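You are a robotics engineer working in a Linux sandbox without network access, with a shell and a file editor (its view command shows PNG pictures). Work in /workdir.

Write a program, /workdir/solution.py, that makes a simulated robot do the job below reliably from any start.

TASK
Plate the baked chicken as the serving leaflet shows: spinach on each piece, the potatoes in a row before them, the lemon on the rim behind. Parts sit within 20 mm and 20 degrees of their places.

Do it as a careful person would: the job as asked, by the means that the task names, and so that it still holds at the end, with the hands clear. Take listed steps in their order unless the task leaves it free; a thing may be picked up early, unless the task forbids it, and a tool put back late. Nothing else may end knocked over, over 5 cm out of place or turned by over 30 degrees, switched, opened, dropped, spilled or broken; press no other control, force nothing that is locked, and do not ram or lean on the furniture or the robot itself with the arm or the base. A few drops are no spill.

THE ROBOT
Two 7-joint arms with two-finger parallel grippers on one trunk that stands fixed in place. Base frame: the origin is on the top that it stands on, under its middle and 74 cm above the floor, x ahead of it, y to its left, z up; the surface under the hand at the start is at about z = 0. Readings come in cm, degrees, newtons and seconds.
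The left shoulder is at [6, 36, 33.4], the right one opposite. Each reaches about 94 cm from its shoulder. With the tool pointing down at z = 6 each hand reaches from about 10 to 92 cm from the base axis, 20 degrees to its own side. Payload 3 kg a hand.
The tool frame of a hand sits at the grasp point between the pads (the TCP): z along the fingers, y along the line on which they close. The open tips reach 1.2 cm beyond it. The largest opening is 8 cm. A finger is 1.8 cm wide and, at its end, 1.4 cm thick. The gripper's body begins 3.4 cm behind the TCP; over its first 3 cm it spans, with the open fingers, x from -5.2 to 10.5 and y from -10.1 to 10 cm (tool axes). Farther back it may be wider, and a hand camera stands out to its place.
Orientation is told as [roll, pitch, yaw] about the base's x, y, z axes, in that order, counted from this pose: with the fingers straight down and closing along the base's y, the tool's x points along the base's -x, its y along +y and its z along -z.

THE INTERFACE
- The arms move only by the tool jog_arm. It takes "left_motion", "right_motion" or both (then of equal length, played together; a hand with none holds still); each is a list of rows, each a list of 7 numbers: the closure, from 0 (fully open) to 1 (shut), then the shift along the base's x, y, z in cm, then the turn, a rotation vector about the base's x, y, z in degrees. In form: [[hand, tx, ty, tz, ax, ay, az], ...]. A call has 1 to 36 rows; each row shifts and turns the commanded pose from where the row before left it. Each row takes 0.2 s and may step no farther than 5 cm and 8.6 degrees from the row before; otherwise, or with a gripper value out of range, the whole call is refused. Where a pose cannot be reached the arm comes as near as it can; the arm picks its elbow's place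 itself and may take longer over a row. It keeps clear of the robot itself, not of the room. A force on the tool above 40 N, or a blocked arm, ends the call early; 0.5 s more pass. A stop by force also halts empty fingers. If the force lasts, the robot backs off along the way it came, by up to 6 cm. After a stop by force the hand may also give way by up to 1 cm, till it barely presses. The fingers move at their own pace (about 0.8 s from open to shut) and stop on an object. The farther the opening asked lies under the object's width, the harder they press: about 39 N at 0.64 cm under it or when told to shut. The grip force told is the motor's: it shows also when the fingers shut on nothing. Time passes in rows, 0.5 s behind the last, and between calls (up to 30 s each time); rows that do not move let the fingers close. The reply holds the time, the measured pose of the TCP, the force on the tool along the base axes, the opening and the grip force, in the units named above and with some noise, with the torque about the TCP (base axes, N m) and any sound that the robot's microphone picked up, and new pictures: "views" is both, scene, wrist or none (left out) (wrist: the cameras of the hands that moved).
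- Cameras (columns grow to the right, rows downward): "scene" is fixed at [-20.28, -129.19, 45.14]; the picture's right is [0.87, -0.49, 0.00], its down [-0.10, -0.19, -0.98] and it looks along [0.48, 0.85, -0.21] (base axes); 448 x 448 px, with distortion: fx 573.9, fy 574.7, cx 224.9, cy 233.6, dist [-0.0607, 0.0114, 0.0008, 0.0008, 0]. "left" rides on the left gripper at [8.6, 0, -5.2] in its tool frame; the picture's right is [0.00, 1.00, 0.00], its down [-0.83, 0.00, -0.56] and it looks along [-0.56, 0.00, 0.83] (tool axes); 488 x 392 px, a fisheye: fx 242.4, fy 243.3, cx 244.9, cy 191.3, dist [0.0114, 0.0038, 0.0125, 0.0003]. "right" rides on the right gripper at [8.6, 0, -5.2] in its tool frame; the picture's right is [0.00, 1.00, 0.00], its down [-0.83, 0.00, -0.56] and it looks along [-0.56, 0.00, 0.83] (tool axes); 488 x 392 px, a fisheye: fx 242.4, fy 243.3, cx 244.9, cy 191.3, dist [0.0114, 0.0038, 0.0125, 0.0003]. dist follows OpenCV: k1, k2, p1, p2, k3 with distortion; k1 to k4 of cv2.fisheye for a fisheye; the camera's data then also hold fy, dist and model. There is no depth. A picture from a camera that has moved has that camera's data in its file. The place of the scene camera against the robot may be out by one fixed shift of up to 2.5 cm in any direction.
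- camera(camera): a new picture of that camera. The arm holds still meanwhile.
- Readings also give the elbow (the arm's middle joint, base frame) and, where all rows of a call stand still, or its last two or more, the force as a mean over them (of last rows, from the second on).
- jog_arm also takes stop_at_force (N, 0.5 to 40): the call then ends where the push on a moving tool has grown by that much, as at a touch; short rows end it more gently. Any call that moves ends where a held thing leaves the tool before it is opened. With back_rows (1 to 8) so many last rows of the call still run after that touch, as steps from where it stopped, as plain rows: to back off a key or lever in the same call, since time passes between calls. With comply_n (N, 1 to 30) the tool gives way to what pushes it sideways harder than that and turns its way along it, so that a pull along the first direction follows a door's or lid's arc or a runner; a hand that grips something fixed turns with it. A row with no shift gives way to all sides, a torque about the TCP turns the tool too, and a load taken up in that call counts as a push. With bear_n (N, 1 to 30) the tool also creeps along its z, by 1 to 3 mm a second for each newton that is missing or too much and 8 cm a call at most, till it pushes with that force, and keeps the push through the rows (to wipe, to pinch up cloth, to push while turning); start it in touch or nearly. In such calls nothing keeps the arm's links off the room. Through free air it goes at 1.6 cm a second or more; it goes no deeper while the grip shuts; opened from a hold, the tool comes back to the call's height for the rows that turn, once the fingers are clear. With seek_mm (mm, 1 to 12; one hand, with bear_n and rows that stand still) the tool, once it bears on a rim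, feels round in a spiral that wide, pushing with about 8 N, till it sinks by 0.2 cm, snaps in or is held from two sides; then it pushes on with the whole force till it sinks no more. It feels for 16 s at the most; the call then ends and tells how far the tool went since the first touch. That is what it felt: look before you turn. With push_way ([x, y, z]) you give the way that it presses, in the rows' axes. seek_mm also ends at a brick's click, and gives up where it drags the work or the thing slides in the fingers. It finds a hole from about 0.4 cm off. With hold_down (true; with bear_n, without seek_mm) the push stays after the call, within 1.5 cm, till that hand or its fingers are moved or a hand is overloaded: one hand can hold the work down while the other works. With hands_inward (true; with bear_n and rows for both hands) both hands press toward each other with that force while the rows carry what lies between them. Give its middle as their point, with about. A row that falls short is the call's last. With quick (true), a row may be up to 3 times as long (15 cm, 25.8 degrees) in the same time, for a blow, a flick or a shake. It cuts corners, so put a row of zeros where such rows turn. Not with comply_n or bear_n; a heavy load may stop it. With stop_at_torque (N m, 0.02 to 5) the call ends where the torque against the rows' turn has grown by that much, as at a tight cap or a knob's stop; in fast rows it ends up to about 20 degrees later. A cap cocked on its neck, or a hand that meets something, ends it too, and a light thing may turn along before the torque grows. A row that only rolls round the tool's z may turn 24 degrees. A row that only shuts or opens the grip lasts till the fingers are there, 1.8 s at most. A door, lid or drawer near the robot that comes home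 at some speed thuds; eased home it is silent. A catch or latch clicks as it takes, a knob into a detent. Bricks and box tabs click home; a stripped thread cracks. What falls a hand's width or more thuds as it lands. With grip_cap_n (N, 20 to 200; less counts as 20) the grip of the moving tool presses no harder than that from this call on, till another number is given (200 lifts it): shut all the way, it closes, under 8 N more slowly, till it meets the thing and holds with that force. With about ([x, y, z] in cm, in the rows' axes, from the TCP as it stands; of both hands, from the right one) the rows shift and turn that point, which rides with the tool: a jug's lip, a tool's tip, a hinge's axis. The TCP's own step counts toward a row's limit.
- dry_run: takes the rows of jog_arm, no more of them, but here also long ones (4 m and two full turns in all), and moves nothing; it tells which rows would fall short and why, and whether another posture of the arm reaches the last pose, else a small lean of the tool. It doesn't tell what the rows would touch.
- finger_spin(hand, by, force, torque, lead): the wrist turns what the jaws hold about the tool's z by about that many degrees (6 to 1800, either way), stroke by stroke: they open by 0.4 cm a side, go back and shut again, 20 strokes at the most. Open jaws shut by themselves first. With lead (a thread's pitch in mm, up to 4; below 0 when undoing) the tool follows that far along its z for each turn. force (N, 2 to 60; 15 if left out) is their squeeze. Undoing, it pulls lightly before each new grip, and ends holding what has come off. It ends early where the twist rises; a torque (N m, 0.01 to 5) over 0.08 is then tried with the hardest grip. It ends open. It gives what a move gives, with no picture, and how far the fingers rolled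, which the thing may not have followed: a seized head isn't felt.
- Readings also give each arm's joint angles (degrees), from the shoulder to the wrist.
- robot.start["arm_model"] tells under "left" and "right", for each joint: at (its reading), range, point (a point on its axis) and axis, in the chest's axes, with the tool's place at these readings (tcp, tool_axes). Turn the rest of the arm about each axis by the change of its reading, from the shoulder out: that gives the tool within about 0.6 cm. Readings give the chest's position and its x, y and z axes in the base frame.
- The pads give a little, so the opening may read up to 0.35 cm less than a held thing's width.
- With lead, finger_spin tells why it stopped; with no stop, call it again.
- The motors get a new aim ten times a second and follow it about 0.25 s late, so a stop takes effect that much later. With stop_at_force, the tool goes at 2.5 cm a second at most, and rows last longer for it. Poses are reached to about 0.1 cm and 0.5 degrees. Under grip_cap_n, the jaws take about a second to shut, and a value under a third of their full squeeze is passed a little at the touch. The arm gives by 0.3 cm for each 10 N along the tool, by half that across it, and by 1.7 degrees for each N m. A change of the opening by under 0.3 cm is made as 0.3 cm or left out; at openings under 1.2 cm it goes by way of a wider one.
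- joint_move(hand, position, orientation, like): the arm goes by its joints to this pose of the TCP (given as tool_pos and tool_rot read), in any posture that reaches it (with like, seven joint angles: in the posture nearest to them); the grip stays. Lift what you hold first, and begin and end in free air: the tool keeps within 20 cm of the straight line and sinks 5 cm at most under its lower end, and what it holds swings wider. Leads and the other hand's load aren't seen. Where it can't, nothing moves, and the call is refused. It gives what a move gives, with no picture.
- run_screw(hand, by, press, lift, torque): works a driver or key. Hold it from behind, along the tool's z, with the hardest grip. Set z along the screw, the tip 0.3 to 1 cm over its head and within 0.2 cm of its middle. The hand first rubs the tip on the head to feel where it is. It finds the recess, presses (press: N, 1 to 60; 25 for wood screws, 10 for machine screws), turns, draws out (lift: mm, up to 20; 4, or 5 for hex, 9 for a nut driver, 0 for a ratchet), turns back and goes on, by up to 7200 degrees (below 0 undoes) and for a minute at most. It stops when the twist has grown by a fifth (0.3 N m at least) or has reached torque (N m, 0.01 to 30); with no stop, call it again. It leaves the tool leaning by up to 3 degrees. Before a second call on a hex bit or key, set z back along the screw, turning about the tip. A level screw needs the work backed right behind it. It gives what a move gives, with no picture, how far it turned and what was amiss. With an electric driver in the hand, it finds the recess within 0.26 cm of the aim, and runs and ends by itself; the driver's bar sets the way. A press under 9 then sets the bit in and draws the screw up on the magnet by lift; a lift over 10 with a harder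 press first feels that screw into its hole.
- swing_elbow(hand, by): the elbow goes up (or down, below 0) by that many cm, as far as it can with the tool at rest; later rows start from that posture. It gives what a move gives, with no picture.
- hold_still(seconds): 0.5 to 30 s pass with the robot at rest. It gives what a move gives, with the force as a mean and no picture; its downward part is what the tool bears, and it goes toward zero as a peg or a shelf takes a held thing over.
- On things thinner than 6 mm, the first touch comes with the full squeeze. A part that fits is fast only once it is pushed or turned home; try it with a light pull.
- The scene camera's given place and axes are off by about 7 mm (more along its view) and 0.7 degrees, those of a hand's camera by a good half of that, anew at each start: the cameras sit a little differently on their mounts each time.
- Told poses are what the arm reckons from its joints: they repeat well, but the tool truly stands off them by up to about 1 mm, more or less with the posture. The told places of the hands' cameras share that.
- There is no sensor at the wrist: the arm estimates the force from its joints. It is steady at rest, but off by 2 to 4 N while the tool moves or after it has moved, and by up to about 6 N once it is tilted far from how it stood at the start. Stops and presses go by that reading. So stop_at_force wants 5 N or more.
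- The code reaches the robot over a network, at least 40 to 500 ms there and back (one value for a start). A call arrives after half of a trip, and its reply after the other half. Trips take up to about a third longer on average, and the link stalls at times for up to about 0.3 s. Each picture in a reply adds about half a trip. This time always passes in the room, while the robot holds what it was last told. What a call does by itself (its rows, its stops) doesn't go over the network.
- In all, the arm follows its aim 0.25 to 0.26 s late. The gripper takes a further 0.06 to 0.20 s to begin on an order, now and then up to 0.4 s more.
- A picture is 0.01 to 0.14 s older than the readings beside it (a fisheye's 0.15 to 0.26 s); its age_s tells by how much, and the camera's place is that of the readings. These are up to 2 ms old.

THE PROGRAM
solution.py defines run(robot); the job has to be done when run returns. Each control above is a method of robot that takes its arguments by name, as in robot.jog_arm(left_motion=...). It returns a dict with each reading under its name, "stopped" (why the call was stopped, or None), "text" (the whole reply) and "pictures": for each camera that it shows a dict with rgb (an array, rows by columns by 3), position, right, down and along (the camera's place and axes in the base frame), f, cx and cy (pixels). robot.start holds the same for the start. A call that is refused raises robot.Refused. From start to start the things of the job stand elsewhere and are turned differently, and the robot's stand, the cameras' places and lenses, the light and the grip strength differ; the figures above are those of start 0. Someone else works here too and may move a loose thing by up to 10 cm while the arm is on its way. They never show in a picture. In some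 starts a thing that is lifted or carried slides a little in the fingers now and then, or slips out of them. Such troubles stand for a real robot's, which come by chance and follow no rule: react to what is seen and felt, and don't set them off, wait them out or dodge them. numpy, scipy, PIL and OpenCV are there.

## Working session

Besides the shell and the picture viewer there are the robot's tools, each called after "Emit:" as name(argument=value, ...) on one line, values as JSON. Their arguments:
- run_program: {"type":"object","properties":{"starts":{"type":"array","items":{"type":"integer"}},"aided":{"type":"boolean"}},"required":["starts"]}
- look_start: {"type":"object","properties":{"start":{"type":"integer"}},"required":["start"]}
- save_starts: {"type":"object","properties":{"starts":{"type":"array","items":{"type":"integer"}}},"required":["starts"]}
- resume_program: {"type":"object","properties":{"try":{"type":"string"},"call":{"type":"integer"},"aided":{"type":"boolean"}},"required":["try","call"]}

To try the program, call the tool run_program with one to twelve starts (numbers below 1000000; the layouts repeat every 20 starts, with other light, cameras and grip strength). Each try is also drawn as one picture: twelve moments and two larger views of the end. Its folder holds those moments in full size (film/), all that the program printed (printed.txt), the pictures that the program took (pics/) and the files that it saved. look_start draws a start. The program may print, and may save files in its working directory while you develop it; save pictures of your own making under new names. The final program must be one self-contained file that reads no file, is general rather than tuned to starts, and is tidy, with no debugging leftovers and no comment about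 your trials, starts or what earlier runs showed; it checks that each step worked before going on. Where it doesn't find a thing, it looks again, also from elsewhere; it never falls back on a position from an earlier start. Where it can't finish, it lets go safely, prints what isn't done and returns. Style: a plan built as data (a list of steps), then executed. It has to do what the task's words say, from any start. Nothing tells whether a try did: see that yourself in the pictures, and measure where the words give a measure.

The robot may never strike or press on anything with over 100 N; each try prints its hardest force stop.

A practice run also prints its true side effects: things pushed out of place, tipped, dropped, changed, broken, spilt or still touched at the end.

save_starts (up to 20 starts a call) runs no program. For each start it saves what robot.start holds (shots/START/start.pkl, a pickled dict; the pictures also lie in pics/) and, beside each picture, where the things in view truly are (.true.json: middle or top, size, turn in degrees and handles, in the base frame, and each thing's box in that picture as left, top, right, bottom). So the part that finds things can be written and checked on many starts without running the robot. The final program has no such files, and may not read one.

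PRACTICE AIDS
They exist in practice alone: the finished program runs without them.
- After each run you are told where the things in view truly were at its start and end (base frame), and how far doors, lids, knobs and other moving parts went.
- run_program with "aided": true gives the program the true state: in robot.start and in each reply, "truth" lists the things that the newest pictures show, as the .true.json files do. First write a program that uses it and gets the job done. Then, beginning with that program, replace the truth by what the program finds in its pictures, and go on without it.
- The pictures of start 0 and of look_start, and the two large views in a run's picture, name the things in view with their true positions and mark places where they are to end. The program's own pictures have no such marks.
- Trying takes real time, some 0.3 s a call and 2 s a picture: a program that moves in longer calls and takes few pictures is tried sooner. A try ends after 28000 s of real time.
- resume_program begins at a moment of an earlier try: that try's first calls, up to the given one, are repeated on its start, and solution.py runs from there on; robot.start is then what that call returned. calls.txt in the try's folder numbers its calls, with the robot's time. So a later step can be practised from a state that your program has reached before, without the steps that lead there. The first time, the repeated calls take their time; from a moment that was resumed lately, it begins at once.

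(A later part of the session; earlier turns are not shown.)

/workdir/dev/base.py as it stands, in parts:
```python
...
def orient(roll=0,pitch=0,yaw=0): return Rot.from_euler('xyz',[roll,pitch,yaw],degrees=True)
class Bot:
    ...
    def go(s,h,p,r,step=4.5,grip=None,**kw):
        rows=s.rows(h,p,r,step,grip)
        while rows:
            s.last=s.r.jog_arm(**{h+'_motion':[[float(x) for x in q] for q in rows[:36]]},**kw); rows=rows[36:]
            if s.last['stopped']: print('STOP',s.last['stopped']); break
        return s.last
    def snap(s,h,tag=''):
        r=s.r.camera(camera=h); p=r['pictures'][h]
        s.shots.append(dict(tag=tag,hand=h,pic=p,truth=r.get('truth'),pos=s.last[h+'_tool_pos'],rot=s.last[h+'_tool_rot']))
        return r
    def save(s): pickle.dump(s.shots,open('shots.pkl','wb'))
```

View /workdir/dev/v.png

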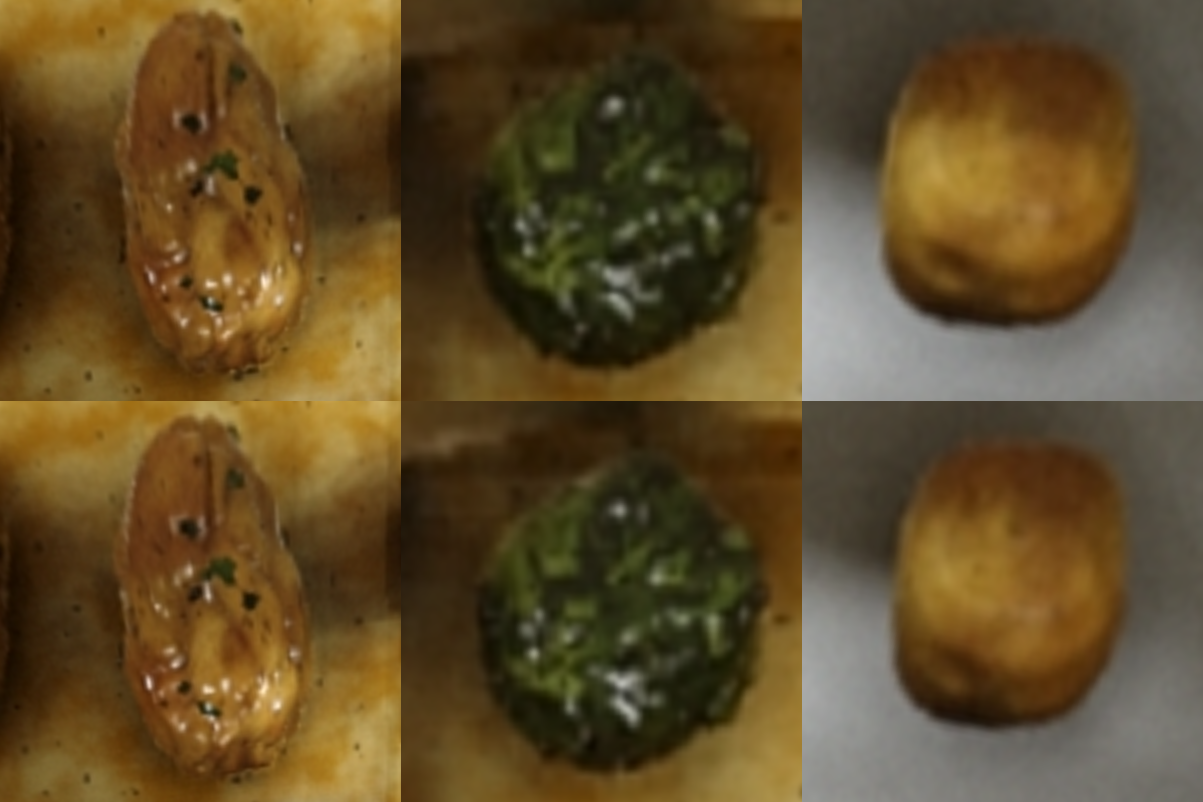

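```bash
cd /workdir && cat dev/base.py > solution.py; cat >> solution.py <<'EOF'
def things(b,name):
    return [t for t in b.T if name in t['name']]
def ask(b,h,ws,holds=2,**kw):
    b.grip[h]=float(np.clip(1-ws[-1]/8,0,1)); t0=b.last['time']
    b.last=b.r.jog_arm(**{h+'_motion':[[float(np.clip(1-w/8,0,1)),0,0,0,0,0,0] for w in ws]},**kw)
    out=['%.1fs %.2f/%.1fN'%(b.last['time']-t0,b.last[h+'_opening'],b.last[h+'_grip_force'])]
    for i in range(holds):
        b.last=b.r.hold_still(seconds=0.7); out.append('%.2f/%.1fN'%(b.last[h+'_opening'],b.last[h+'_grip_force']))
    print('   ask',np.round(ws,2),out)
def at(b,h,t,yaw,z,w0):
    c=np.array(t['centre'][:2]); r=orient(0,0,yaw)
    print(t['name'],t['centre'],t['yaw'])
    b.go(h,[*c,8],r,grip=1-w0/8)
    b.go(h,[*c,4.5],r); b.go(h,[*c,z],r,step=1,stop_at_force=8)
    return c,r
def lift(b,h,t,c,r,z):
    b.go(h,[*c,z+4],r,step=2); r_=b.snap(h,'lift'); print('     lifted',b.last[h+'_opening'],b.last[h+'_grip_force'],[q['centre'] for q in r_['truth'] if q['name']==t['name'] and np.hypot(*(q['centre'][:2]-c))<2])
    b.go(h,[*c,z],r,step=2)
def run(robot):
    b=Bot(robot); b.T=robot.start['truth']
    b.go('left',[42,32,32],orient()); b.go('right',[42,-30,32],orient())
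    b.T=b.snap('right','a')['truth']; h='right'
    P=things(b,'potato')
    t=P[0]; c,r=at(b,h,t,(t['yaw']+45)%90-45,2.1,4.4)
    for w in (3.3,3.25,3.2,3.15,3.1,3.05,3.0):
        ask(b,h,[w]); 
        if b.last[h+'_grip_force']>0.5: lift(b,h,t,c,r,2.1)
        ask(b,h,[3.9],0)
    b.go(h,[*c,8],r)
    t=P[1]; c,r=at(b,h,t,(t['yaw']+45)%90-45,2.1,4.4)
    ask(b,h,[2.9],3); ask(b,h,[3.9],0); ask(b,h,[3.1],1);ask(b,h,[3.9],0); ask(b,h,[2.7],3); ask(b,h,[3.9],0)
    b.go(h,[*c,8],r)
    t=P[2]; c,r=at(b,h,t,(t['yaw']+45)%90-45,2.1,4.4)
    ask(b,h,[0],4); ask(b,h,[3.9],0); b.go(h,[*c,8],r); b.snap(h,'after')
    b.go(h,[40,-40,25],orient())
    h='left'; b.T=b.snap(h,'a')['truth']
    t=min(things(b,'spinach'),key=lambda t:t['centre'][0]); c,r=at(b,h,t,0,1.8,5)
    for w in (3.5,3.3,3.1,0):
        ask(b,h,[w]); ask(b,h,[4.4],0)
    b.go(h,[*c,8],r); b.snap(h,'after')
    t=min(things(b,'chicken'),key=lambda t:t['centre'][1]); c,r=at(b,h,t,t['yaw'],2,6)
    for w in (4.6,4.5,4.4,4.2,0):
        ask(b,h,[w]); ask(b,h,[5.4],0)
    b.go(h,[*c,8],r); b.snap(h,'after')
    b.save()
EOF
```

```text
(no output)
```

Emit:
run_program(starts=[0], aided=true)

```text
start 0: the program ran to its end; ended at 163 s after 120 calls; force stops 0; side effects: pl spinach0 broken; pl potato2 broken; picture: runs/006_start0/film.png
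truly, at the start (base frame, cm): flowered serving plate middle [36.0, 2.1, 1.1], turned -95.0 degrees; baked chicken piece middle [32.3, 35.7, 1.7], turned -7.0 degrees; creamed spinach clump middle [44.6, 33.6, 1.3], turned 95.0 degrees; baked chicken piece middle [32.3, 27.3, 1.7], turned 7.0 degrees; creamed spinach clump middle [47.8, 24.5, 1.3], turned -159.0 degrees; roast potato middle [29.3, -20.7, 1.7], turned -87.0 degrees; roast potato middle [32.2, -27.5, 1.7], turned -47.0 degrees; roast potato middle [35.4, -19.9, 1.7], turned -41.0 degrees; lemon wedge middle [40.2, -30.3, 1.3], turned -169.0 degrees; serving leaflet middle [62.9, 3.5, 13.3], turned -91.0 degrees; steel tray middle [36.5, -23.8, 0.6], turned -87.0 degrees; small foil-lined pan middle [37.3, 31.5, 1.8], turned -90.0 degrees
truly, at the end (base frame, cm): flowered serving plate middle [36.0, 2.1, 1.1], turned -95.0 degrees; baked chicken piece middle [32.3, 35.7, 1.7], turned -7.0 degrees; creamed spinach clump middle [44.6, 33.6, 1.3], turned 95.0 degrees; baked chicken piece middle [32.3, 27.4, 1.7], turned 7.0 degrees; creamed spinach clump middle [47.8, 24.5, 1.3], turned -159.0 degrees; roast potato middle [29.3, -20.7, 1.7], turned -86.0 degrees; roast potato middle [32.2, -27.5, 1.7], turned -47.0 degrees; roast potato middle [35.4, -19.9, 1.7], turned -41.0 degrees; lemon wedge middle [40.2, -30.3, 1.3], turned -169.0 degrees; small foil-lined pan middle [37.3, 31.5, 1.8], turned -90.0 degrees; steel tray middle [36.5, -23.8, 0.6], turned -87.0 degrees; serving leaflet middle [62.9, 3.5, 13.3], turned -91.0 degrees
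roast potato [29.3, -20.7, 1.7] -87.0
   ask [3.3] ['1.2s 3.30/0.0N', '3.30/0.1N', '3.30/0.1N']
   ask [3.9] ['1.1s 3.90/0.0N']
   ask [3.25] ['1.2s 3.20/0.0N', '3.20/0.1N', '3.20/0.0N']
   ask [3.9] ['1.2s 3.90/0.0N']
   ask [3.2] ['1.1s 3.20/0.0N', '3.20/0.1N', '3.20/0.0N']
   ask [3.9] ['1.2s 3.90/0.0N']
   ask [3.15] ['1.2s 3.20/0.0N', '3.20/0.1N', '3.20/0.0N']
   ask [3.9] ['1.1s 3.90/0.1N']
   ask [3.1] ['1.2s 3.02/5.0N', '3.02/6.2N', '3.02/5.9N']
     lifted 3.02 5.7 [[29.3, -20.8, 5.7]]
   ask [3.9] ['1.2s 3.90/0.1N']
   ask [3.05] ['1.2s 3.07/2.5N', '3.09/2.9N', '3.09/2.8N']
     lifted 3.09 3.0 [[29.3, -20.7, 5.7]]
   ask [3.9] ['1.1s 3.90/0.0N']
   ask [3.] ['1.2s 3.07/3.7N', '3.07/3.4N', '3.07/3.6N']
     lifted 3.07 3.2 [[29.3, -20.7, 5.8]]
   ask [3.9] ['1.2s 3.87/0.0N']
roast potato [32.2, -27.5, 1.7] -47.0
   ask [2.9] ['1.1s 3.02/5.4N', '3.02/5.5N', '3.02/5.4N', '3.02/5.3N']
   ask [3.9] ['1.1s 3.93/0.2N']
   ask [3.1] ['1.4s 3.02/5.9N', '3.02/5.8N']
   ask [3.9] ['1.3s 3.90/0.1N']
   ask [2.7] ['1.2s 2.89/13.9N', '2.89/12.9N', '2.89/13.2N', '2.89/13.1N']
   ask [3.9] ['1.1s 3.90/0.1N']
roast potato [35.4, -19.9, 1.7] -41.0
   ask [0] ['1.4s 2.11/39.0N', '2.00/38.9N', '2.00/39.0N', '2.00/38.8N', '2.00/38.8N']
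   ask [3.9] ['1.2s 3.90/0.1N']
creamed spinach clump [44.6, 33.6, 1.3] 95.0
   ask [3.5] ['1.1s 3.54/1.4N', '3.54/0.8N', '3.54/1.5N']
   ask [4.4] ['1.2s 4.42/0.1N']
   ask [3.3] ['1.4s 3.38/7.1N', '3.38/7.8N', '3.38/7.4N']
   ask [4.4] ['1.1s 4.37/0.1N']
   ask [3.1] ['1.2s 3.33/10.9N', '3.30/11.1N', '3.30/10.7N']
   ask [4.4] ['1.2s 4.42/0.0N']
   ask [0] ['1.3s 2.57/38.8N', '2.47/39.1N', '2.47/38.8N']
   ask [4.4] ['1.2s 4.37/0.0N']
baked chicken piece [32.3, 27.3, 1.7] 7.0
   ask [4.6] ['1.1s 4.60/0.8N', '4.60/0.7N', '4.60/0.2N']
   ask [5.4] ['1.2s 5.41/0.0N']
   ask [4.5] ['1.1s 4.55/2.3N', '4.55/1.8N', '4.55/1.4N']
   ask [5.4] ['1.2s 5.43/0.0N']
   ask [4.4] ['1.2s 4.29/33.0N', '4.19/29.4N', '4.19/29.7N']
   ask [5.4] ['1.1s 5.38/0.2N']
   ask [4.2] ['1.2s 4.37/7.3N', '4.37/7.7N', '4.37/7.3N']
   ask [5.4] ['1.2s 5.38/0.1N']
   ask [0] ['1.7s 3.95/37.0N', '3.95/36.8N', '3.95/36.9N']
   ask [5.4] ['1.3s 5.43/0.1N']
```

```bash
cd /workdir && d=$(ls -d runs/*_start0 | tail -1); grep -v "ask \[[345].[94]\]" $d/printed.txt | cut -c1-200
```

```text
roast potato [29.3, -20.7, 1.7] -87.0
   ask [3.3] ['1.2s 3.30/0.0N', '3.30/0.1N', '3.30/0.1N']
   ask [3.25] ['1.2s 3.20/0.0N', '3.20/0.1N', '3.20/0.0N']
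   ask [3.2] ['1.1s 3.20/0.0N', '3.20/0.1N', '3.20/0.0N']
   ask [3.15] ['1.2s 3.20/0.0N', '3.20/0.1N', '3.20/0.0N']
   ask [3.1] ['1.2s 3.02/5.0N', '3.02/6.2N', '3.02/5.9N']
     lifted 3.02 5.7 [[29.3, -20.8, 5.7]]
   ask [3.05] ['1.2s 3.07/2.5N', '3.09/2.9N', '3.09/2.8N']
     lifted 3.09 3.0 [[29.3, -20.7, 5.7]]
   ask [3.] ['1.2s 3.07/3.7N', '3.07/3.4N', '3.07/3.6N']
     lifted 3.07 3.2 [[29.3, -20.7, 5.8]]
roast potato [32.2, -27.5, 1.7] -47.0
   ask [2.9] ['1.1s 3.02/5.4N', '3.02/5.5N', '3.02/5.4N', '3.02/5.3N']
   ask [3.1] ['1.4s 3.02/5.9N', '3.02/5.8N']
   ask [2.7] ['1.2s 2.89/13.9N', '2.89/12.9N', '2.89/13.2N', '2.89/13.1N']
roast potato [35.4, -19.9, 1.7] -41.0
   ask [0] ['1.4s 2.11/39.0N', '2.00/38.9N', '2.00/39.0N', '2.00/38.8N', '2.00/38.8N']
creamed spinach clump [44.6, 33.6, 1.3] 95.0
   ask [3.5] ['1.1s 3.54/1.4N', '3.54/0.8N', '3.54/1.5N']
   ask [3.3] ['1.4s 3.38/7.1N', '3.38/7.8N', '3.38/7.4N']
   ask [3.1] ['1.2s 3.33/10.9N', '3.30/11.1N', '3.30/10.7N']
   ask [0] ['1.3s 2.57/38.8N', '2.47/39.1N', '2.47/38.8N']
baked chicken piece [32.3, 27.3, 1.7] 7.0
   ask [4.6] ['1.1s 4.60/0.8N', '4.60/0.7N', '4.60/0.2N']
   ask [4.5] ['1.1s 4.55/2.3N', '4.55/1.8N', '4.55/1.4N']
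   ask [4.2] ['1.2s 4.37/7.3N', '4.37/7.7N', '4.37/7.3N']
   ask [0] ['1.7s 3.95/37.0N', '3.95/36.8N', '3.95/36.9N']
```

```bash
cd /workdir && cat dev/base.py > solution.py; cat >> solution.py <<'EOF'
def things(b,name):
    return [t for t in b.T if name in t['name']]
def ask(b,h,ws,holds=1,show=True,**kw):
    b.grip[h]=float(np.clip(1-ws[-1]/8,0,1)); t0=b.last['time']
    b.last=b.r.jog_arm(**{h+'_motion':[[float(np.clip(1-w/8,0,1)),0,0,0,0,0,0] for w in ws]},**kw)
    out=['%.1fs %.2f/%.1fN'%(b.last['time']-t0,b.last[h+'_opening'],b.last[h+'_grip_force'])]
    for i in range(holds):
        b.last=b.r.hold_still(seconds=0.7); out.append('%.2f/%.1fN'%(b.last[h+'_opening'],b.last[h+'_grip_force']))
    if show: print('   ask',np.round(ws,2),out)
def at(b,h,t,yaw,z,w0,off=(0,0)):
    a=np.radians(t['yaw'])
    c=np.array(t['centre'][:2])+off[0]*np.array([np.cos(a),np.sin(a)])+off[1]*np.array([-np.sin(a),np.cos(a)]); r=orient(0,0,yaw)
    print(t['name'],t['centre'],t['yaw'],'yaw',yaw,'z',z,'off',off)
    b.go(h,[*c,8],r,grip=1-w0/8,grip_cap_n=20)
    b.go(h,[*c,4.5],r); b.go(h,[*c,z],r,step=1,stop_at_force=8)
    return c,r
def lift(b,h,t,c,r,z):
    b.go(h,[*c,z+4],r,step=1); b.r.hold_still(seconds=2); r_=b.snap(h,'lift'); print('     lifted',b.last[h+'_opening'],b.last[h+'_grip_force'],[(q['centre'],q['yaw'],q['tilt']) for q in r_['truth'] if q['name']==t['name'] and np.hypot(*(q['centre'][:2]-c))<3])
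    if b.last[h+'_grip_force']>.5: b.go(h,[*c,z],r,step=1,stop_at_force=6)
def probe(b,h,p,yaw,top,z0):
    b.go(h,[*p,top],orient(0,0,yaw),grip=1); b.go(h,[*p,z0],orient(0,0,yaw),step=0.15,stop_at_force=5)
    q=b.last[h+'_tool_pos']; f=b.last[h+'_contact_force']; b.go(h,[*p,top],orient(0,0,yaw)); return q,f
def run(robot):
    b=Bot(robot); b.T=robot.start['truth']
    b.go('left',[42,32,32],orient()); b.go('right',[42,-30,32],orient())
    b.T=b.snap('right','a')['truth']; h='right'
    t=max(things(b,'potato'),key=lambda t:t['centre'][0]); c,r=at(b,h,t,(t['yaw']+45)%90-45,2.7,4.4)
    for w in (3.0,2.9,3.1,3.0,2.9):
        ask(b,h,[w]); ask(b,h,[3.9],0,False)
    ask(b,h,[2.9]); lift(b,h,t,c,r,2.7); ask(b,h,[3.9],0,False)
    b.go(h,[*c,8],r)
    for dy,z,off,w0,ws in [(0,1.7,(0,0),3.6,(2.2,1.9)),(0,2.0,(0,0),3.6,(1.8,1.5)),(90,1.7,(0,0),7.2,(5.7,5.4)),(90,1.7,(0,-.4),7.2,(5.7,5.4)),(90,2.0,(0,-.4),7.2,(5.6,5.3)),(90,2.4,(0,-.3),7.2,(5.2,4.9))]:
        b.T=b.snap(h,'pre')['truth']; t=things(b,'lemon')[0]
        c,r=at(b,h,t,(t['yaw']+dy+90)%180-90,z,w0,off)
        for w in ws: ask(b,h,[w],0)
        lift(b,h,t,c,r,z); ask(b,h,[w0],0,False); b.go(h,[*c,10],r)
    c=np.array(things(b,'tray')[0]['centre'][:2])
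    for d in (10.2,10.7,11.1,11.4,11.7):
        q,f=probe(b,h,c+[d-.9,-4],0,3.2,1.2); print('tray',d,round(q[0]-c[0]+.9,2),round(q[2]-1.2,2),f)
    b.go(h,[*q[:2],12],orient());b.go(h,[40,-40,25],orient())
    h='left'; b.T=b.snap(h,'a')['truth']
    t=max(things(b,'spinach'),key=lambda t:t['centre'][0]); c,r=at(b,h,t,0,2.2,5)
    for w in (3.5,3.4,3.3,3.2):
        ask(b,h,[w]); ask(b,h,[4.4],0,False)
    ask(b,h,[3.3]); lift(b,h,t,c,r,2.2); ask(b,h,[4.4],0,False)
    b.go(h,[*c,8],r)
    c=np.array(things(b,'pan')[0]['centre'][:2])
    for d in (11.6,12.0,12.4,12.8,13.2,13.7):
        q,f=probe(b,h,c+[d-.9,0],0,6,1.2); print('pan',d,round(q[0]-c[0]+.9,2),round(q[2]-1.2,2),f)
    b.go(h,[*q[:2],12],orient())
    b.save()
EOF
```

```text
(no output)
```

Emit:
run_program(starts=[11], aided=true)

```text
start 11: the program ran to its end; ended at 245 s after 154 calls; force stops 0; side effects: none; picture: runs/007_start11/film.png
truly, at the start (base frame, cm): flowered serving plate middle [35.7, -8.6, 1.1], turned -90.0 degrees; baked chicken piece middle [32.3, 25.7, 1.7], turned -7.0 degrees; creamed spinach clump middle [43.0, 27.4, 1.3], turned 38.0 degrees; baked chicken piece middle [32.3, 17.3, 1.7], turned 7.0 degrees; creamed spinach clump middle [41.0, 13.7, 1.3], turned -110.0 degrees; roast potato middle [28.0, -29.0, 1.7], turned 103.0 degrees; roast potato middle [31.9, -36.5, 1.7], turned -50.0 degrees; roast potato middle [36.3, -28.5, 1.7], turned -104.0 degrees; lemon wedge middle [43.2, -31.3, 1.3], turned 164.0 degrees; steel tray middle [36.4, -33.0, 0.6], turned -90.0 degrees; serving leaflet middle [63.1, -8.3, 13.3], turned -91.0 degrees; small foil-lined pan middle [37.3, 21.5, 1.8], turned -90.0 degrees
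truly, at the end (base frame, cm): flowered serving plate middle [35.7, -8.6, 1.1], turned -90.0 degrees; baked chicken piece middle [32.9, 25.9, 1.7], turned -6.0 degrees; creamed spinach clump middle [45.5, 22.0, 1.3], turned 41.0 degrees; baked chicken piece middle [33.0, 17.5, 1.7], turned 7.0 degrees; creamed spinach clump middle [41.7, 13.9, 1.3], turned -110.0 degrees; roast potato middle [27.9, -29.0, 1.7], turned 104.0 degrees; roast potato middle [31.7, -36.5, 1.7], turned -49.0 degrees; roast potato middle [36.1, -28.5, 1.7], turned -104.0 degrees; lemon wedge middle [43.3, -30.7, 1.3], turned 162.0 degrees; small foil-lined pan middle [37.9, 21.7, 1.8], turned -89.0 degrees; steel tray middle [36.2, -33.0, 0.6], turned -89.0 degrees; serving leaflet middle [63.1, -8.3, 13.3], turned -91.0 degrees
 as much as was asked; the commanded pose now lies on the row's line, as far along as the tool got
tray 10.2 10.17 0.43 [0.7, 2.2, -0.1]
STOP stopped in row 13 (right hand): the force on the tool changed by as much as was asked; the commanded pose now lies on the row's line, as far along as the tool got
tray 10.7 10.74 0.44 [0.3, 0.5, -1.2]
STOP stopped in row 14 (right hand): the force on the tool changed by as much as was asked; the commanded pose now lies on the row's line, as far along as the tool got
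tray 11.1 11.12 0.43 [-0.3, 1.0, 0.1]
STOP stopped in row 14 (right hand): the force on the tool changed by as much as was asked; the commanded pose now lies on the row's line, as far along as the tool got
tray 11.4 11.41 0.43 [0.8, 0.7, -1.1]
STOP stopped in row 9 (right hand): the force on the tool changed by as much as was asked; the commanded pose now lies on the row's line, as far along as the tool got
tray 11.7 11.74 0.94 [-1.3, 1.2, 0.0]
creamed spinach clump [43.0, 27.4, 1.3] 38.0 yaw 0 z 2.2 off (0, 0)
   ask [3.5] ['1.5s 3.51/0.1N', '3.51/0.1N']
   ask [3.4] ['1.1s 3.35/0.0N', '3.35/0.0N']
   ask [3.3] ['1.1s 3.28/0.0N', '3.28/0.1N']
   ask [3.2] ['1.2s 3.20/0.1N', '3.20/0.1N']
   ask [3.3] ['1.1s 3.33/0.1N', '3.33/0.1N']
     lifted 3.33 0.0 []
STOP stopped in row 31 (left hand): the force on the tool changed by as much as was asked; the commanded pose now lies on the row's line, as far along as the tool got
pan 11.6 11.62 0.42 [-0.6, 1.2, 1.4]
STOP stopped in row 31 (left hand): the force on the tool changed by as much as was asked; the commanded pose now lies on the row's line, as far along as the tool got
pan 12.0 12.06 0.44 [-1.6, 0.9, 2.3]
STOP stopped in row 32 (left hand): the force on the tool changed by as much as was asked; the commanded pose now lies on the row's line, as far along as the tool got
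pan 12.4 12.43 0.42 [-1.0, 0.8, 1.3]
STOP stopped in row 31 (left hand): the force on the tool changed by as much as was asked; the commanded pose now lies on the row's line, as far along as the tool got
pan 12.8 12.78 0.44 [0.0, 1.9, 0.6]
STOP stopped in row 32 (left hand): the force on the tool changed by as much as was asked; the commanded pose now lies on the row's line, as far along as the tool got
pan 13.2 13.15 0.43 [-0.9, 2.2, 0.4]
STOP stopped in row 11 (left hand): the force on the tool changed by as much as was asked; the commanded pose now lies on the row's line, as far along as the tool got
pan 13.7 13.76 3.55 [-0.1, 0.4, 1.2]
```

```bash
cd /workdir && d=$(ls -d runs/*_start11 | tail -1); grep -v "as much as was asked" $d/printed.txt | cut -c1-200 | head -40
```

```text
roast potato [36.3, -28.5, 1.7] -104.0 yaw -14.0 z 2.7 off (0, 0)
   ask [3.] ['1.5s 3.04/4.1N', '3.04/4.1N']
   ask [2.9] ['1.8s 2.99/3.3N', '3.02/3.6N']
   ask [3.1] ['5.8s 3.12/0.3N', '3.12/0.5N']
   ask [3.] ['1.3s 2.78/18.7N', '2.78/18.3N']
   ask [2.9] ['1.9s 2.76/20.9N', '2.76/20.8N']
   ask [2.9] ['1.2s 2.99/3.1N', '2.99/3.5N']
     lifted 2.99 3.3 [([36.3, -28.5, 5.6], -104.0, 0)]
lemon wedge [43.2, -31.3, 1.3] 164.0 yaw -16.0 z 1.7 off (0, 0)
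   ask [2.2] ['1.3s 2.21/0.5N']
   ask [1.9] ['1.2s 2.00/10.2N']
STOP stopped in row 2 (right hand): the held thing left the tool; the commanded pose is now the measured one
     lifted 0.86 0.1 [([43.2, -31.0, 1.3], 163.0, 0)]
lemon wedge [43.2, -31.0, 1.3] 163.0 yaw -17.0 z 2.0 off (0, 0)
   ask [1.8] ['2.0s 1.77/1.3N']
   ask [1.5] ['1.1s 1.66/9.2N']
STOP stopped in row 2 (right hand): the held thing left the tool; the commanded pose is now the measured one
     lifted 1.27 0.0 [([43.3, -30.7, 1.3], 163.0, 0)]
lemon wedge [43.3, -30.7, 1.3] 163.0 yaw 73.0 z 1.7 off (0, 0)
   ask [5.7] ['1.4s 5.72/0.0N']
   ask [5.4] ['1.4s 5.23/1.6N']
     lifted 5.25 0.0 [([43.3, -30.7, 1.3], 163.0, 0)]
lemon wedge [43.3, -30.7, 1.3] 163.0 yaw 73.0 z 1.7 off (0, -0.4)
   ask [5.7] ['1.5s 5.72/0.1N']
   ask [5.4] ['1.5s 5.30/3.6N']
     lifted 5.49 0.0 [([43.3, -30.7, 1.3], 163.0, 0)]
lemon wedge [43.3, -30.7, 1.3] 163.0 yaw 73.0 z 2.0 off (0, -0.4)
   ask [5.6] ['1.3s 5.59/0.1N']
   ask [5.3] ['1.0s 5.15/1.4N']
     lifted 5.41 0.1 [([43.3, -30.7, 1.3], 162.0, 0)]
lemon wedge [43.3, -30.7, 1.3] 162.0 yaw 72.0 z 2.4 off (0, -0.3)
   ask [5.2] ['1.6s 5.20/1.5N']
   ask [4.9] ['1.1s 4.91/7.9N']
     lifted 4.94 0.0 [([43.3, -30.7, 1.3], 162.0, 0)]
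tray 10.2 10.17 0.43 [0.7, 2.2, -0.1]
tray 10.7 10.74 0.44 [0.3, 0.5, -1.2]
tray 11.1 11.12 0.43 [-0.3, 1.0, 0.1]
tray 11.4 11.41 0.43 [0.8, 0.7, -1.1]
tray 11.7 11.74 0.94 [-1.3, 1.2, 0.0]
creamed spinach clump [43.0, 27.4, 1.3] 38.0 yaw 0 z 2.2 off (0, 0)
```

```bash
cd /workdir && python3 -c "
import pickle,cv2,numpy as np
S=pickle.load(open('runs/007_start11/shots.pkl','rb'))
print([s['tag'] for s in S])
for s in S:
    if s['hand']=='left': print(s['tag'],[(t['centre']) for t in s['truth'] if 'spin' in t['name']])
L=[s['pic']['rgb'][::-1,::-1,::-1][30:290,94:394] for s in S if s['tag']=='lift']
cv2.imwrite('dev/v.png',np.vstack([np.hstack(L[:4]),np.hstack(L[4:8])]))
"; sed -n 1,32p runs/007_start11/calls.txt | tr '\n' ';'
```

```text
['a', 'lift', 'pre', 'lift', 'pre', 'lift', 'pre', 'lift', 'pre', 'lift', 'pre', 'lift', 'pre', 'lift', 'a', 'lift']
a [[43.0, 27.4, 1.3], [41.0, 13.7, 1.3]]
lift [[44.9, 22.0, 1.3], [41.2, 13.9, 1.3]]
1 2.6 s jog_arm;2 3.8 s jog_arm;3 4.1 s camera;4 6.2 s jog_arm;5 7.1 s jog_arm;6 8.6 s jog_arm;7 10.1 s jog_arm;8 11.6 s hold_still;9 12.9 s jog_arm;10 14.7 s jog_arm;11 16.2 s hold_still;12 17.3 s jog_arm;13 23.1 s jog_arm;14 24.6 s hold_still;15 26.1 s jog_arm;16 27.4 s jog_arm;17 28.8 s hold_still;18 30.0 s jog_arm;19 31.9 s jog_arm;20 33.4 s hold_still;21 34.5 s jog_arm;22 35.7 s jog_arm;23 37.1 s hold_still;24 38.7 s jog_arm;25 41.4 s hold_still;26 41.6 s camera;27 44.1 s jog_arm;28 45.3 s jog_arm;29 46.4 s jog_arm;30 46.7 s camera;31 48.0 s jog_arm;32 49.0 s jog_arm;
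```

View /workdir/dev/v.png

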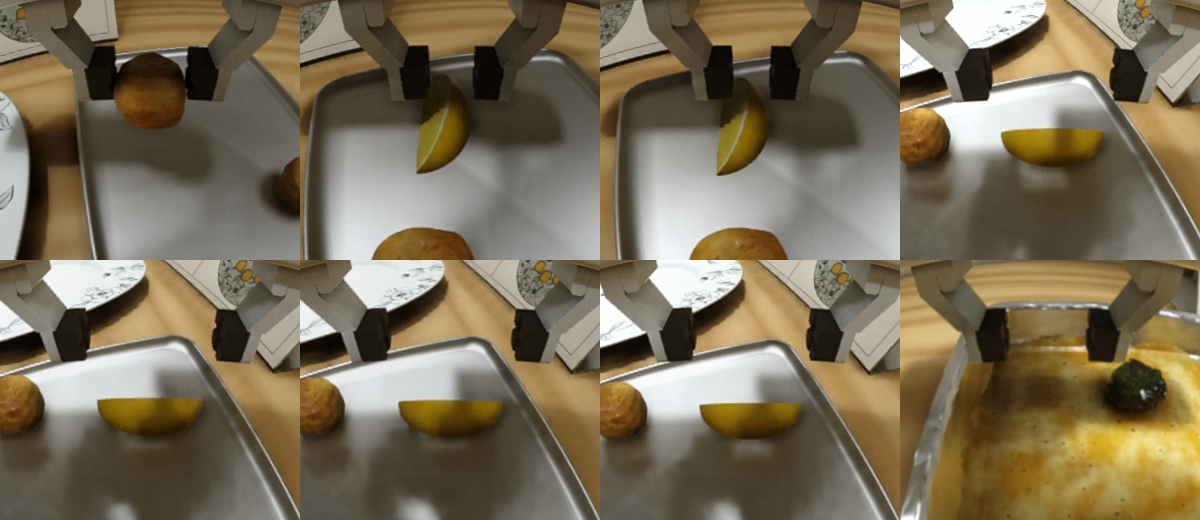

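```bash
cd /workdir && cat dev/base.py > solution.py; cat >> solution.py <<'EOF'
def things(b,name):
    return [t for t in b.T if name in t['name']]
def ask(b,h,ws,dz=0.,**kw):
    b.grip[h]=float(np.clip(1-ws[-1]/8,0,1))
    b.last=b.r.jog_arm(**{h+'_motion':[[float(np.clip(1-w/8,0,1)),0,0,dz*(-1)**i,0,0,0] for i,w in enumerate(ws)]},**kw)
    return '%.2f/%.0f'%(b.last[h+'_opening'],b.last[h+'_grip_force'])
def at(b,h,t,r,z,w0,off=(0,0)):
    a=np.radians(t['yaw'])
    c=np.array(t['centre'][:2])+off[0]*np.array([np.cos(a),np.sin(a)])+off[1]*np.array([-np.sin(a),np.cos(a)])
    b.go(h,[*c,8],r,grip=1-w0/8,grip_cap_n=20)
    b.go(h,[*c,4.5],r); b.go(h,[*c,z],r,step=1,stop_at_force=8)
    return c
def lift(b,h,t,c,r,z):
    b.go(h,[*c,z+3],r,step=.7); b.r.hold_still(seconds=3); r_=b.snap(h,'lift'); print('     lifted',b.last[h+'_opening'],b.last[h+'_grip_force'],[(q['centre'],q['yaw'],q['tilt']) for q in r_['truth'] if q['name']==t['name'] and np.hypot(*(q['centre'][:2]-c))<3])
    if b.last[h+'_grip_force']>.5: b.go(h,[*c,z+.1],r,step=1,stop_at_force=6)
def run(robot):
    b=Bot(robot); b.T=robot.start['truth']
    b.go('left',[42,32,32],orient()); b.go('right',[42,-30,32],orient())
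    h='right'; b.go(h,[42,-31,12],orient())
    for dy,z,off,w0,ws,tilt in [(90,1.65,(0,-.6),7.2,(5.9,5.5,5.1,4.7),0),(90,1.65,(0,-1.0),7.2,(5.9,5.5,5.1,4.7),0),(90,1.65,(0,0.2),7.2,(5.5,5.1,4.7,4.3),0),(90,2.3,(0,-.6),7.2,(5.2,4.8,4.4),0),(0,1.62,(0,0),3.6,(2.4,2.0),0),(0,2.2,(0,.25),3.2,(2.,1.6,1.2),14),(0,2.4,(0,.4),3.0,(1.7,1.3,0.9),20)]:
        b.T=b.snap(h,'pre')['truth']; t=things(b,'lemon')[0]
        a=np.radians(t['yaw']); r=Rot.from_rotvec(-np.radians(tilt)*np.array([np.cos(a),np.sin(a),0]))*orient(0,0,(t['yaw']+dy+90)%180-90)
        c=at(b,h,t,r,z,w0,off); print('lemon',t['centre'],t['yaw'],dy,z,off,tilt,b.last[h+'_tool_pos'][2],[(w,ask(b,h,[w]),b.last[h+'_contact_force'][2]) for w in ws])
        b.snap(h,'held')
        lift(b,h,t,c,r,z); ask(b,h,[w0]); b.go(h,[*c,10],r)
    b.go(h,[40,-40,25],orient())
    h='left'; b.go(h,[36,17,12],orient()); b.T=b.snap(h,'a')['truth']
    t=min(things(b,'chicken'),key=lambda t:t['centre'][1]); c=at(b,h,t,orient(0,0,t['yaw']),2.2,5.4)
    for name,f in (('one',lambda w:ask(b,h,[w])),('shift',lambda w:ask(b,h,[w]*6,0.02)),('ramp',lambda w:ask(b,h,list(np.linspace(5.4,w,9)[1:])+[w]*3,0.02))):
        for w in (4.4,4.3,4.2,4.1):
            out=[]
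            for i in range(5):
                out.append(f(w)); ask(b,h,[5.4])
            print(name,w,out)
    b.go(h,[*c,12],orient())
    b.save()
EOF
```

```text
(no output)
```

Emit:
run_program(starts=[11], aided=true)

```text
start 11: the program ran to its end; ended at 364 s after 223 calls; force stops 0; side effects: none; picture: runs/008_start11/film.png
truly, at the start (base frame, cm): flowered serving plate middle [35.7, -8.6, 1.1], turned -90.0 degrees; baked chicken piece middle [32.3, 25.7, 1.7], turned -7.0 degrees; creamed spinach clump middle [43.0, 27.4, 1.3], turned 38.0 degrees; baked chicken piece middle [32.3, 17.3, 1.7], turned 7.0 degrees; creamed spinach clump middle [41.0, 13.7, 1.3], turned -110.0 degrees; roast potato middle [28.0, -29.0, 1.7], turned 103.0 degrees; roast potato middle [31.9, -36.5, 1.7], turned -50.0 degrees; roast potato middle [36.3, -28.5, 1.7], turned -104.0 degrees; lemon wedge middle [43.2, -31.3, 1.3], turned 164.0 degrees; steel tray middle [36.4, -33.0, 0.6], turned -90.0 degrees; serving leaflet middle [63.1, -8.3, 13.3], turned -91.0 degrees; small foil-lined pan middle [37.3, 21.5, 1.8], turned -90.0 degrees
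truly, at the end (base frame, cm): flowered serving plate middle [35.7, -8.6, 1.1], turned -90.0 degrees; baked chicken piece middle [32.3, 25.7, 1.7], turned -7.0 degrees; creamed spinach clump middle [43.0, 27.4, 1.3], turned 38.0 degrees; baked chicken piece middle [32.2, 17.3, 1.7], turned 6.0 degrees; creamed spinach clump middle [41.0, 13.7, 1.3], turned -110.0 degrees; roast potato middle [28.0, -29.0, 1.7], turned 104.0 degrees; roast potato middle [31.9, -36.5, 1.7], turned -49.0 degrees; roast potato middle [36.3, -28.4, 1.7], turned -103.0 degrees; lemon wedge middle [43.6, -29.8, 1.3], turned 166.0 degrees; small foil-lined pan middle [37.3, 21.5, 1.8], turned -90.0 degrees; steel tray middle [36.3, -32.9, 0.6], turned -89.0 degrees; serving leaflet middle [63.1, -8.3, 13.3], turned -91.0 degrees
opped in row 3 (right hand): the held thing left the tool; the commanded pose is now the measured one
     lifted 4.58 0.1 [([43.2, -31.4, 1.3], 163.0, 0)]
STOP stopped in row 3 (right hand): the force on the tool changed by as much as was asked; the commanded pose now lies on the row's line, as far along as the tool got
lemon [43.2, -31.4, 1.3] 163.0 90 1.65 (0, 0.2) 0 2.28 [(5.5, '5.49/0', -1.4), (5.1, '5.10/0', -1.5), (4.7, '4.68/0', -1.4), (4.3, '4.29/0', -1.4)]
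     lifted 4.29 0.1 [([43.7, -30.6, 1.3], 167.0, 0)]
lemon [43.7, -30.6, 1.3] 167.0 90 2.3 (0, -0.6) 0 2.34 [(5.2, '5.25/0', 2.1), (4.8, '4.63/2', 6.3), (4.4, '4.63/5', 6.0)]
     lifted 4.45 0.0 [([43.6, -30.7, 1.3], 167.0, 0)]
lemon [43.6, -30.7, 1.3] 167.0 0 1.62 (0, 0) 0 1.67 [(2.4, '2.39/0', -1.3), (2.0, '1.74/18', 2.7)]
     lifted 2.0 0.0 [([43.6, -30.5, 1.3], 167.0, 0)]
STOP stopped in row 3 (right hand): the force on the tool changed by as much as was asked; the commanded pose now lies on the row's line, as far along as the tool got
lemon [43.6, -30.5, 1.3] 167.0 0 2.2 (0, 0.25) 14 2.34 [(2.0, '2.00/0', -0.6), (1.6, '1.61/0', -0.9), (1.2, '1.33/8', 2.6)]
STOP stopped in row 3 (right hand): the held thing left the tool; the commanded pose is now the measured one
     lifted 1.04 0.0 [([43.6, -30.1, 1.3], 167.0, 0)]
STOP stopped in row 3 (right hand): the force on the tool changed by as much as was asked; the commanded pose now lies on the row's line, as far along as the tool got
lemon [43.6, -30.1, 1.3] 167.0 0 2.4 (0, 0.4) 20 2.52 [(1.7, '1.69/0', -1.1), (1.3, '1.30/1', -0.3), (0.9, '0.83/6', 9.1)]
STOP stopped in row 2 (right hand): the held thing left the tool; the commanded pose is now the measured one
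     lifted 0.86 0.0 [([43.6, -29.8, 1.3], 166.0, 0)]
one 4.4 ['4.47/5', '4.50/4', '4.26/21', '4.47/5', '4.47/5']
one 4.3 ['4.42/8', '4.42/8', '4.42/7', '4.45/7', '4.42/7']
one 4.2 ['4.39/8', '4.39/9', '4.39/8', '4.39/9', '4.34/11']
one 4.1 ['4.34/12', '4.34/12', '4.34/12', '4.34/13', '4.34/12']
shift 4.4 ['4.47/5', '4.47/5', '4.47/4', '4.47/4', '4.47/4']
shift 4.3 ['4.45/6', '4.42/7', '4.42/7', '4.42/7', '4.42/7']
shift 4.2 ['4.39/8', '4.39/9', '4.39/8', '4.39/9', '4.39/8']
shift 4.1 ['4.37/10', '4.37/10', '4.37/11', '4.37/11', '4.37/10']
ramp 4.4 ['4.50/3', '4.47/4', '4.50/3', '4.47/4', '4.50/3']
ramp 4.3 ['4.42/7', '4.45/5', '4.45/6', '4.45/5', '4.45/6']
ramp 4.2 ['4.37/10', '4.37/10', '4.39/8', '4.39/8', '4.37/10']
ramp 4.1 ['4.34/12', '4.34/13', '4.34/12', '4.34/12', '4.32/12']
```

```bash
cd /workdir && d=$(ls -d runs/*_start11 | tail -1); grep -v "as much as was asked" $d/printed.txt | cut -c1-220 | head -12; python3 -c "
import pickle,cv2,numpy as np
S=pickle.load(open('$d/shots.pkl','rb'))
L=[s['pic']['rgb'][::-1,::-1,::-1][40:220,124:364] for s in S if s['tag']=='held']
M=[s['pic']['rgb'][::-1,::-1,::-1][40:220,124:364] for s in S if s['tag']=='lift']
cv2.imwrite('dev/v.png',np.vstack([np.hstack(L),np.hstack(M)]))
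"
```

```text
lemon [43.2, -31.3, 1.3] 164.0 90 1.65 (0, -0.6) 0 2.29 [(5.9, '5.90/0', -1.6), (5.5, '5.54/1', -1.3), (5.1, '4.91/5', 4.8), (4.7, '4.89/4', 5.1)]
     lifted 4.71 0.1 [([43.2, -31.4, 1.3], 163.0, 0)]
lemon [43.2, -31.4, 1.3] 163.0 90 1.65 (0, -1.0) 0 2.32 [(5.9, '5.93/0', -0.5), (5.5, '5.54/0', -0.7), (5.1, '4.89/4', 6.1), (4.7, '4.86/3', 6.6)]
STOP stopped in row 3 (right hand): the held thing left the tool; the commanded pose is now the measured one
     lifted 4.58 0.1 [([43.2, -31.4, 1.3], 163.0, 0)]
lemon [43.2, -31.4, 1.3] 163.0 90 1.65 (0, 0.2) 0 2.28 [(5.5, '5.49/0', -1.4), (5.1, '5.10/0', -1.5), (4.7, '4.68/0', -1.4), (4.3, '4.29/0', -1.4)]
     lifted 4.29 0.1 [([43.7, -30.6, 1.3], 167.0, 0)]
lemon [43.7, -30.6, 1.3] 167.0 90 2.3 (0, -0.6) 0 2.34 [(5.2, '5.25/0', 2.1), (4.8, '4.63/2', 6.3), (4.4, '4.63/5', 6.0)]
     lifted 4.45 0.0 [([43.6, -30.7, 1.3], 167.0, 0)]
lemon [43.6, -30.7, 1.3] 167.0 0 1.62 (0, 0) 0 1.67 [(2.4, '2.39/0', -1.3), (2.0, '1.74/18', 2.7)]
     lifted 2.0 0.0 [([43.6, -30.5, 1.3], 167.0, 0)]
lemon [43.6, -30.5, 1.3] 167.0 0 2.2 (0, 0.25) 14 2.34 [(2.0, '2.00/0', -0.6), (1.6, '1.61/0', -0.9), (1.2, '1.33/8', 2.6)]
```

View /workdir/dev/v.png

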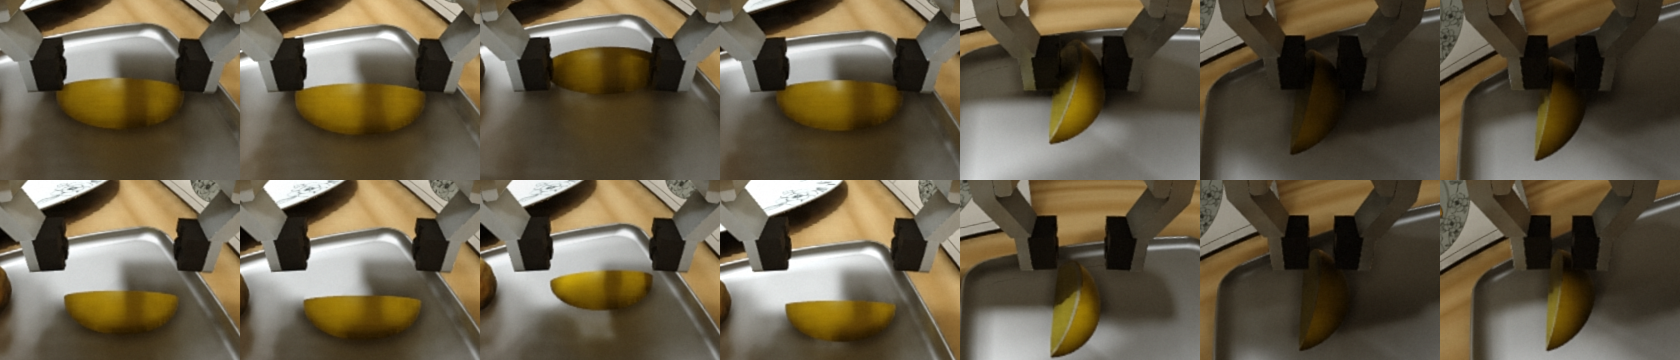

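```bash
cd /workdir && python3 - <<'EOF'
s=open('solution.py').read()
i=s.index('def run(robot)')
s=s[:i]+'''def run(robot):
    b=Bot(robot); b.T=robot.start['truth']
    b.go('left',[42,32,32],orient()); b.go('right',[42,-30,32],orient())
    h='right'; b.go(h,[42,-31,12],orient())
    for dy,z,off,w0,ws in [(90,1.65,(0,-.6),6.8,(5.7,)),(90,1.65,(0,-0.9),6.8,(5.5,)),(90,1.65,(0,-.3),6.8,(5.5,)),(90,1.8,(0,-.6),6.8,(5.5,)),(90,1.95,(0,-.6),6.8,(5.3,)),(90,2.1,(0,-.6),6.8,(5.1,)),(0,1.58,(0,0),3.6,(2.2,)),(0,1.58,(0,0),3.6,(1.9,))]:
        b.T=b.snap(h,'pre')['truth']; t=things(b,'lemon')[0]
        r=orient(0,0,(t['yaw']+dy+90)%180-90)
        c=at(b,h,t,r,z,w0,off); print('lemon',t['centre'],t['yaw'],dy,z,off,b.last[h+'_tool_pos'][2],[(w,ask(b,h,[w]*6,.02),b.last[h+'_contact_force'][2]) for w in ws])
        b.snap(h,'held')
        lift(b,h,t,c,r,z); ask(b,h,[w0]); b.go(h,[*c,10],r)
    b.save()
'''
open('solution.py','w').write(s)
EOF
```

```text
(no output)
```

Emit:
run_program(starts=[8], aided=true)

```text
start 8: the program ran to its end; ended at 135 s after 91 calls; force stops 1, the hardest at 40 N; side effects: none; picture: runs/009_start8/film.png
truly, at the start (base frame, cm): flowered serving plate middle [34.2, -0.6, 1.1], turned -91.0 degrees; baked chicken piece middle [32.3, 30.7, 1.7], turned -7.0 degrees; creamed spinach clump middle [43.5, 30.5, 1.3], turned -90.0 degrees; baked chicken piece middle [32.3, 22.3, 1.7], turned 7.0 degrees; creamed spinach clump middle [47.9, 19.6, 1.3], turned 112.0 degrees; roast potato middle [30.5, -24.2, 1.7], turned -90.0 degrees; roast potato middle [31.2, -31.4, 1.7], turned 133.0 degrees; roast potato middle [36.3, -26.0, 1.7], turned 12.0 degrees; lemon wedge middle [41.3, -30.2, 1.3], turned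 98.0 degrees; steel tray middle [37.5, -27.7, 0.6], turned -90.0 degrees; serving leaflet middle [63.1, -0.3, 13.3], turned -89.0 degrees; small foil-lined pan middle [37.3, 26.5, 1.8], turned -90.0 degrees
truly, at the end (base frame, cm): flowered serving plate middle [34.2, -0.6, 1.1], turned -91.0 degrees; baked chicken piece middle [32.3, 30.7, 1.7], turned -7.0 degrees; creamed spinach clump middle [43.5, 30.5, 1.3], turned -90.0 degrees; baked chicken piece middle [32.3, 22.3, 1.7], turned 7.0 degrees; creamed spinach clump middle [47.9, 19.6, 1.3], turned 112.0 degrees; roast potato middle [30.6, -24.1, 1.7], turned -90.0 degrees; roast potato middle [31.4, -31.4, 1.7], turned 133.0 degrees; roast potato middle [36.4, -25.9, 1.7], turned 12.0 degrees; lemon wedge middle [39.5, -34.2, 1.3], turned -158.0 degrees; steel tray middle [37.6, -27.6, 0.6], turned -90.0 degrees; small foil-lined pan middle [37.3, 26.5, 1.8], turned -90.0 degrees; serving leaflet middle [63.1, -0.3, 13.3], turned -89.0 degrees
lemon [41.3, -30.2, 1.3] 98.0 90 1.65 (0, -0.6) 1.63 [(5.7, '5.67/0', 0.9)]
     lifted 5.67 0.1 [([41.0, -30.6, 1.3], 119.0, 0)]
lemon [41.0, -30.6, 1.3] 119.0 90 1.65 (0, -0.9) 1.64 [(5.5, '5.51/0', 1.3)]
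     lifted 5.51 0.1 [([40.5, -31.3, 1.3], 145.0, 0)]
lemon [40.5, -31.3, 1.3] 145.0 90 1.65 (0, -0.3) 1.66 [(5.5, '5.51/0', 1.5)]
     lifted 5.51 0.0 []
STOP stopped in row 3 (right hand): the force on the tool changed by as much as was asked; the commanded pose now lies on the row's line, as far along as the tool got
lemon [39.6, -34.4, 1.3] -157.0 90 1.8 (0, -0.6) 2.32 [(5.5, '5.53/0', 0.7)]
     lifted 5.51 0.0 [([39.6, -34.4, 1.3], -157.0, 0)]
STOP stopped in row 3 (right hand): the force on the tool passed its limit at 40 N (the readings are from after the stop); the commanded pose is now the measured one
lemon [39.6, -34.4, 1.3] -157.0 90 1.95 (0, -0.6) 2.33 [(5.3, '5.20/2', 3.0)]
     lifted 5.42 0.0 [([39.6, -34.4, 1.3], -157.0, 0)]
STOP stopped in row 3 (right hand): the force on the tool changed by as much as was asked; the commanded pose now lies on the row's line, as far along as the tool got
lemon [39.6, -34.4, 1.3] -157.0 90 2.1 (0, -0.6) 2.3 [(5.1, '5.18/4', 4.6)]
STOP stopped in row 2 (right hand): the held thing left the tool; the commanded pose is now the measured one
     lifted 4.99 0.1 [([39.5, -34.3, 1.3], -158.0, 0)]
STOP stopped in row 3 (right hand): the force on the tool changed by as much as was asked; the commanded pose now lies on the row's line, as far along as the tool got
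lemon [39.5, -34.3, 1.3] -158.0 0 1.58 (0, 0) 2.34 [(2.2, '2.25/0', 1.2)]
     lifted 2.25 0.1 [([39.5, -34.3, 1.3], -157.0, 0)]
STOP stopped in row 3 (right hand): the force on the tool changed by as much as was asked; the commanded pose now lies on the row's line, as far along as the tool got
lemon [39.5, -34.3, 1.3] -157.0 0 1.58 (0, 0) 2.33 [(1.9, '1.93/0', 0.1)]
     lifted 1.93 0.0 [([39.5, -34.2, 1.3], -158.0, 0)]
```

```bash
cd /workdir && d=$(ls -d runs/*_start8 | tail -1); cut -c1-130 $d/printed.txt | head -6; python3 -c "
import pickle,cv2,numpy as np
S=pickle.load(open('$d/shots.pkl','rb'))
L=[s['pic']['rgb'][::-1,::-1,::-1][40:220,134:354] for s in S if s['tag']=='held']
M=[s['pic']['rgb'][::-1,::-1,::-1][40:220,134:354] for s in S if s['tag']=='lift']
cv2.imwrite('dev/v.png',np.vstack([np.hstack(L),np.hstack(M)]))
"
```

```text
lemon [41.3, -30.2, 1.3] 98.0 90 1.65 (0, -0.6) 1.63 [(5.7, '5.67/0', 0.9)]
     lifted 5.67 0.1 [([41.0, -30.6, 1.3], 119.0, 0)]
lemon [41.0, -30.6, 1.3] 119.0 90 1.65 (0, -0.9) 1.64 [(5.5, '5.51/0', 1.3)]
     lifted 5.51 0.1 [([40.5, -31.3, 1.3], 145.0, 0)]
lemon [40.5, -31.3, 1.3] 145.0 90 1.65 (0, -0.3) 1.66 [(5.5, '5.51/0', 1.5)]
     lifted 5.51 0.0 []
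```

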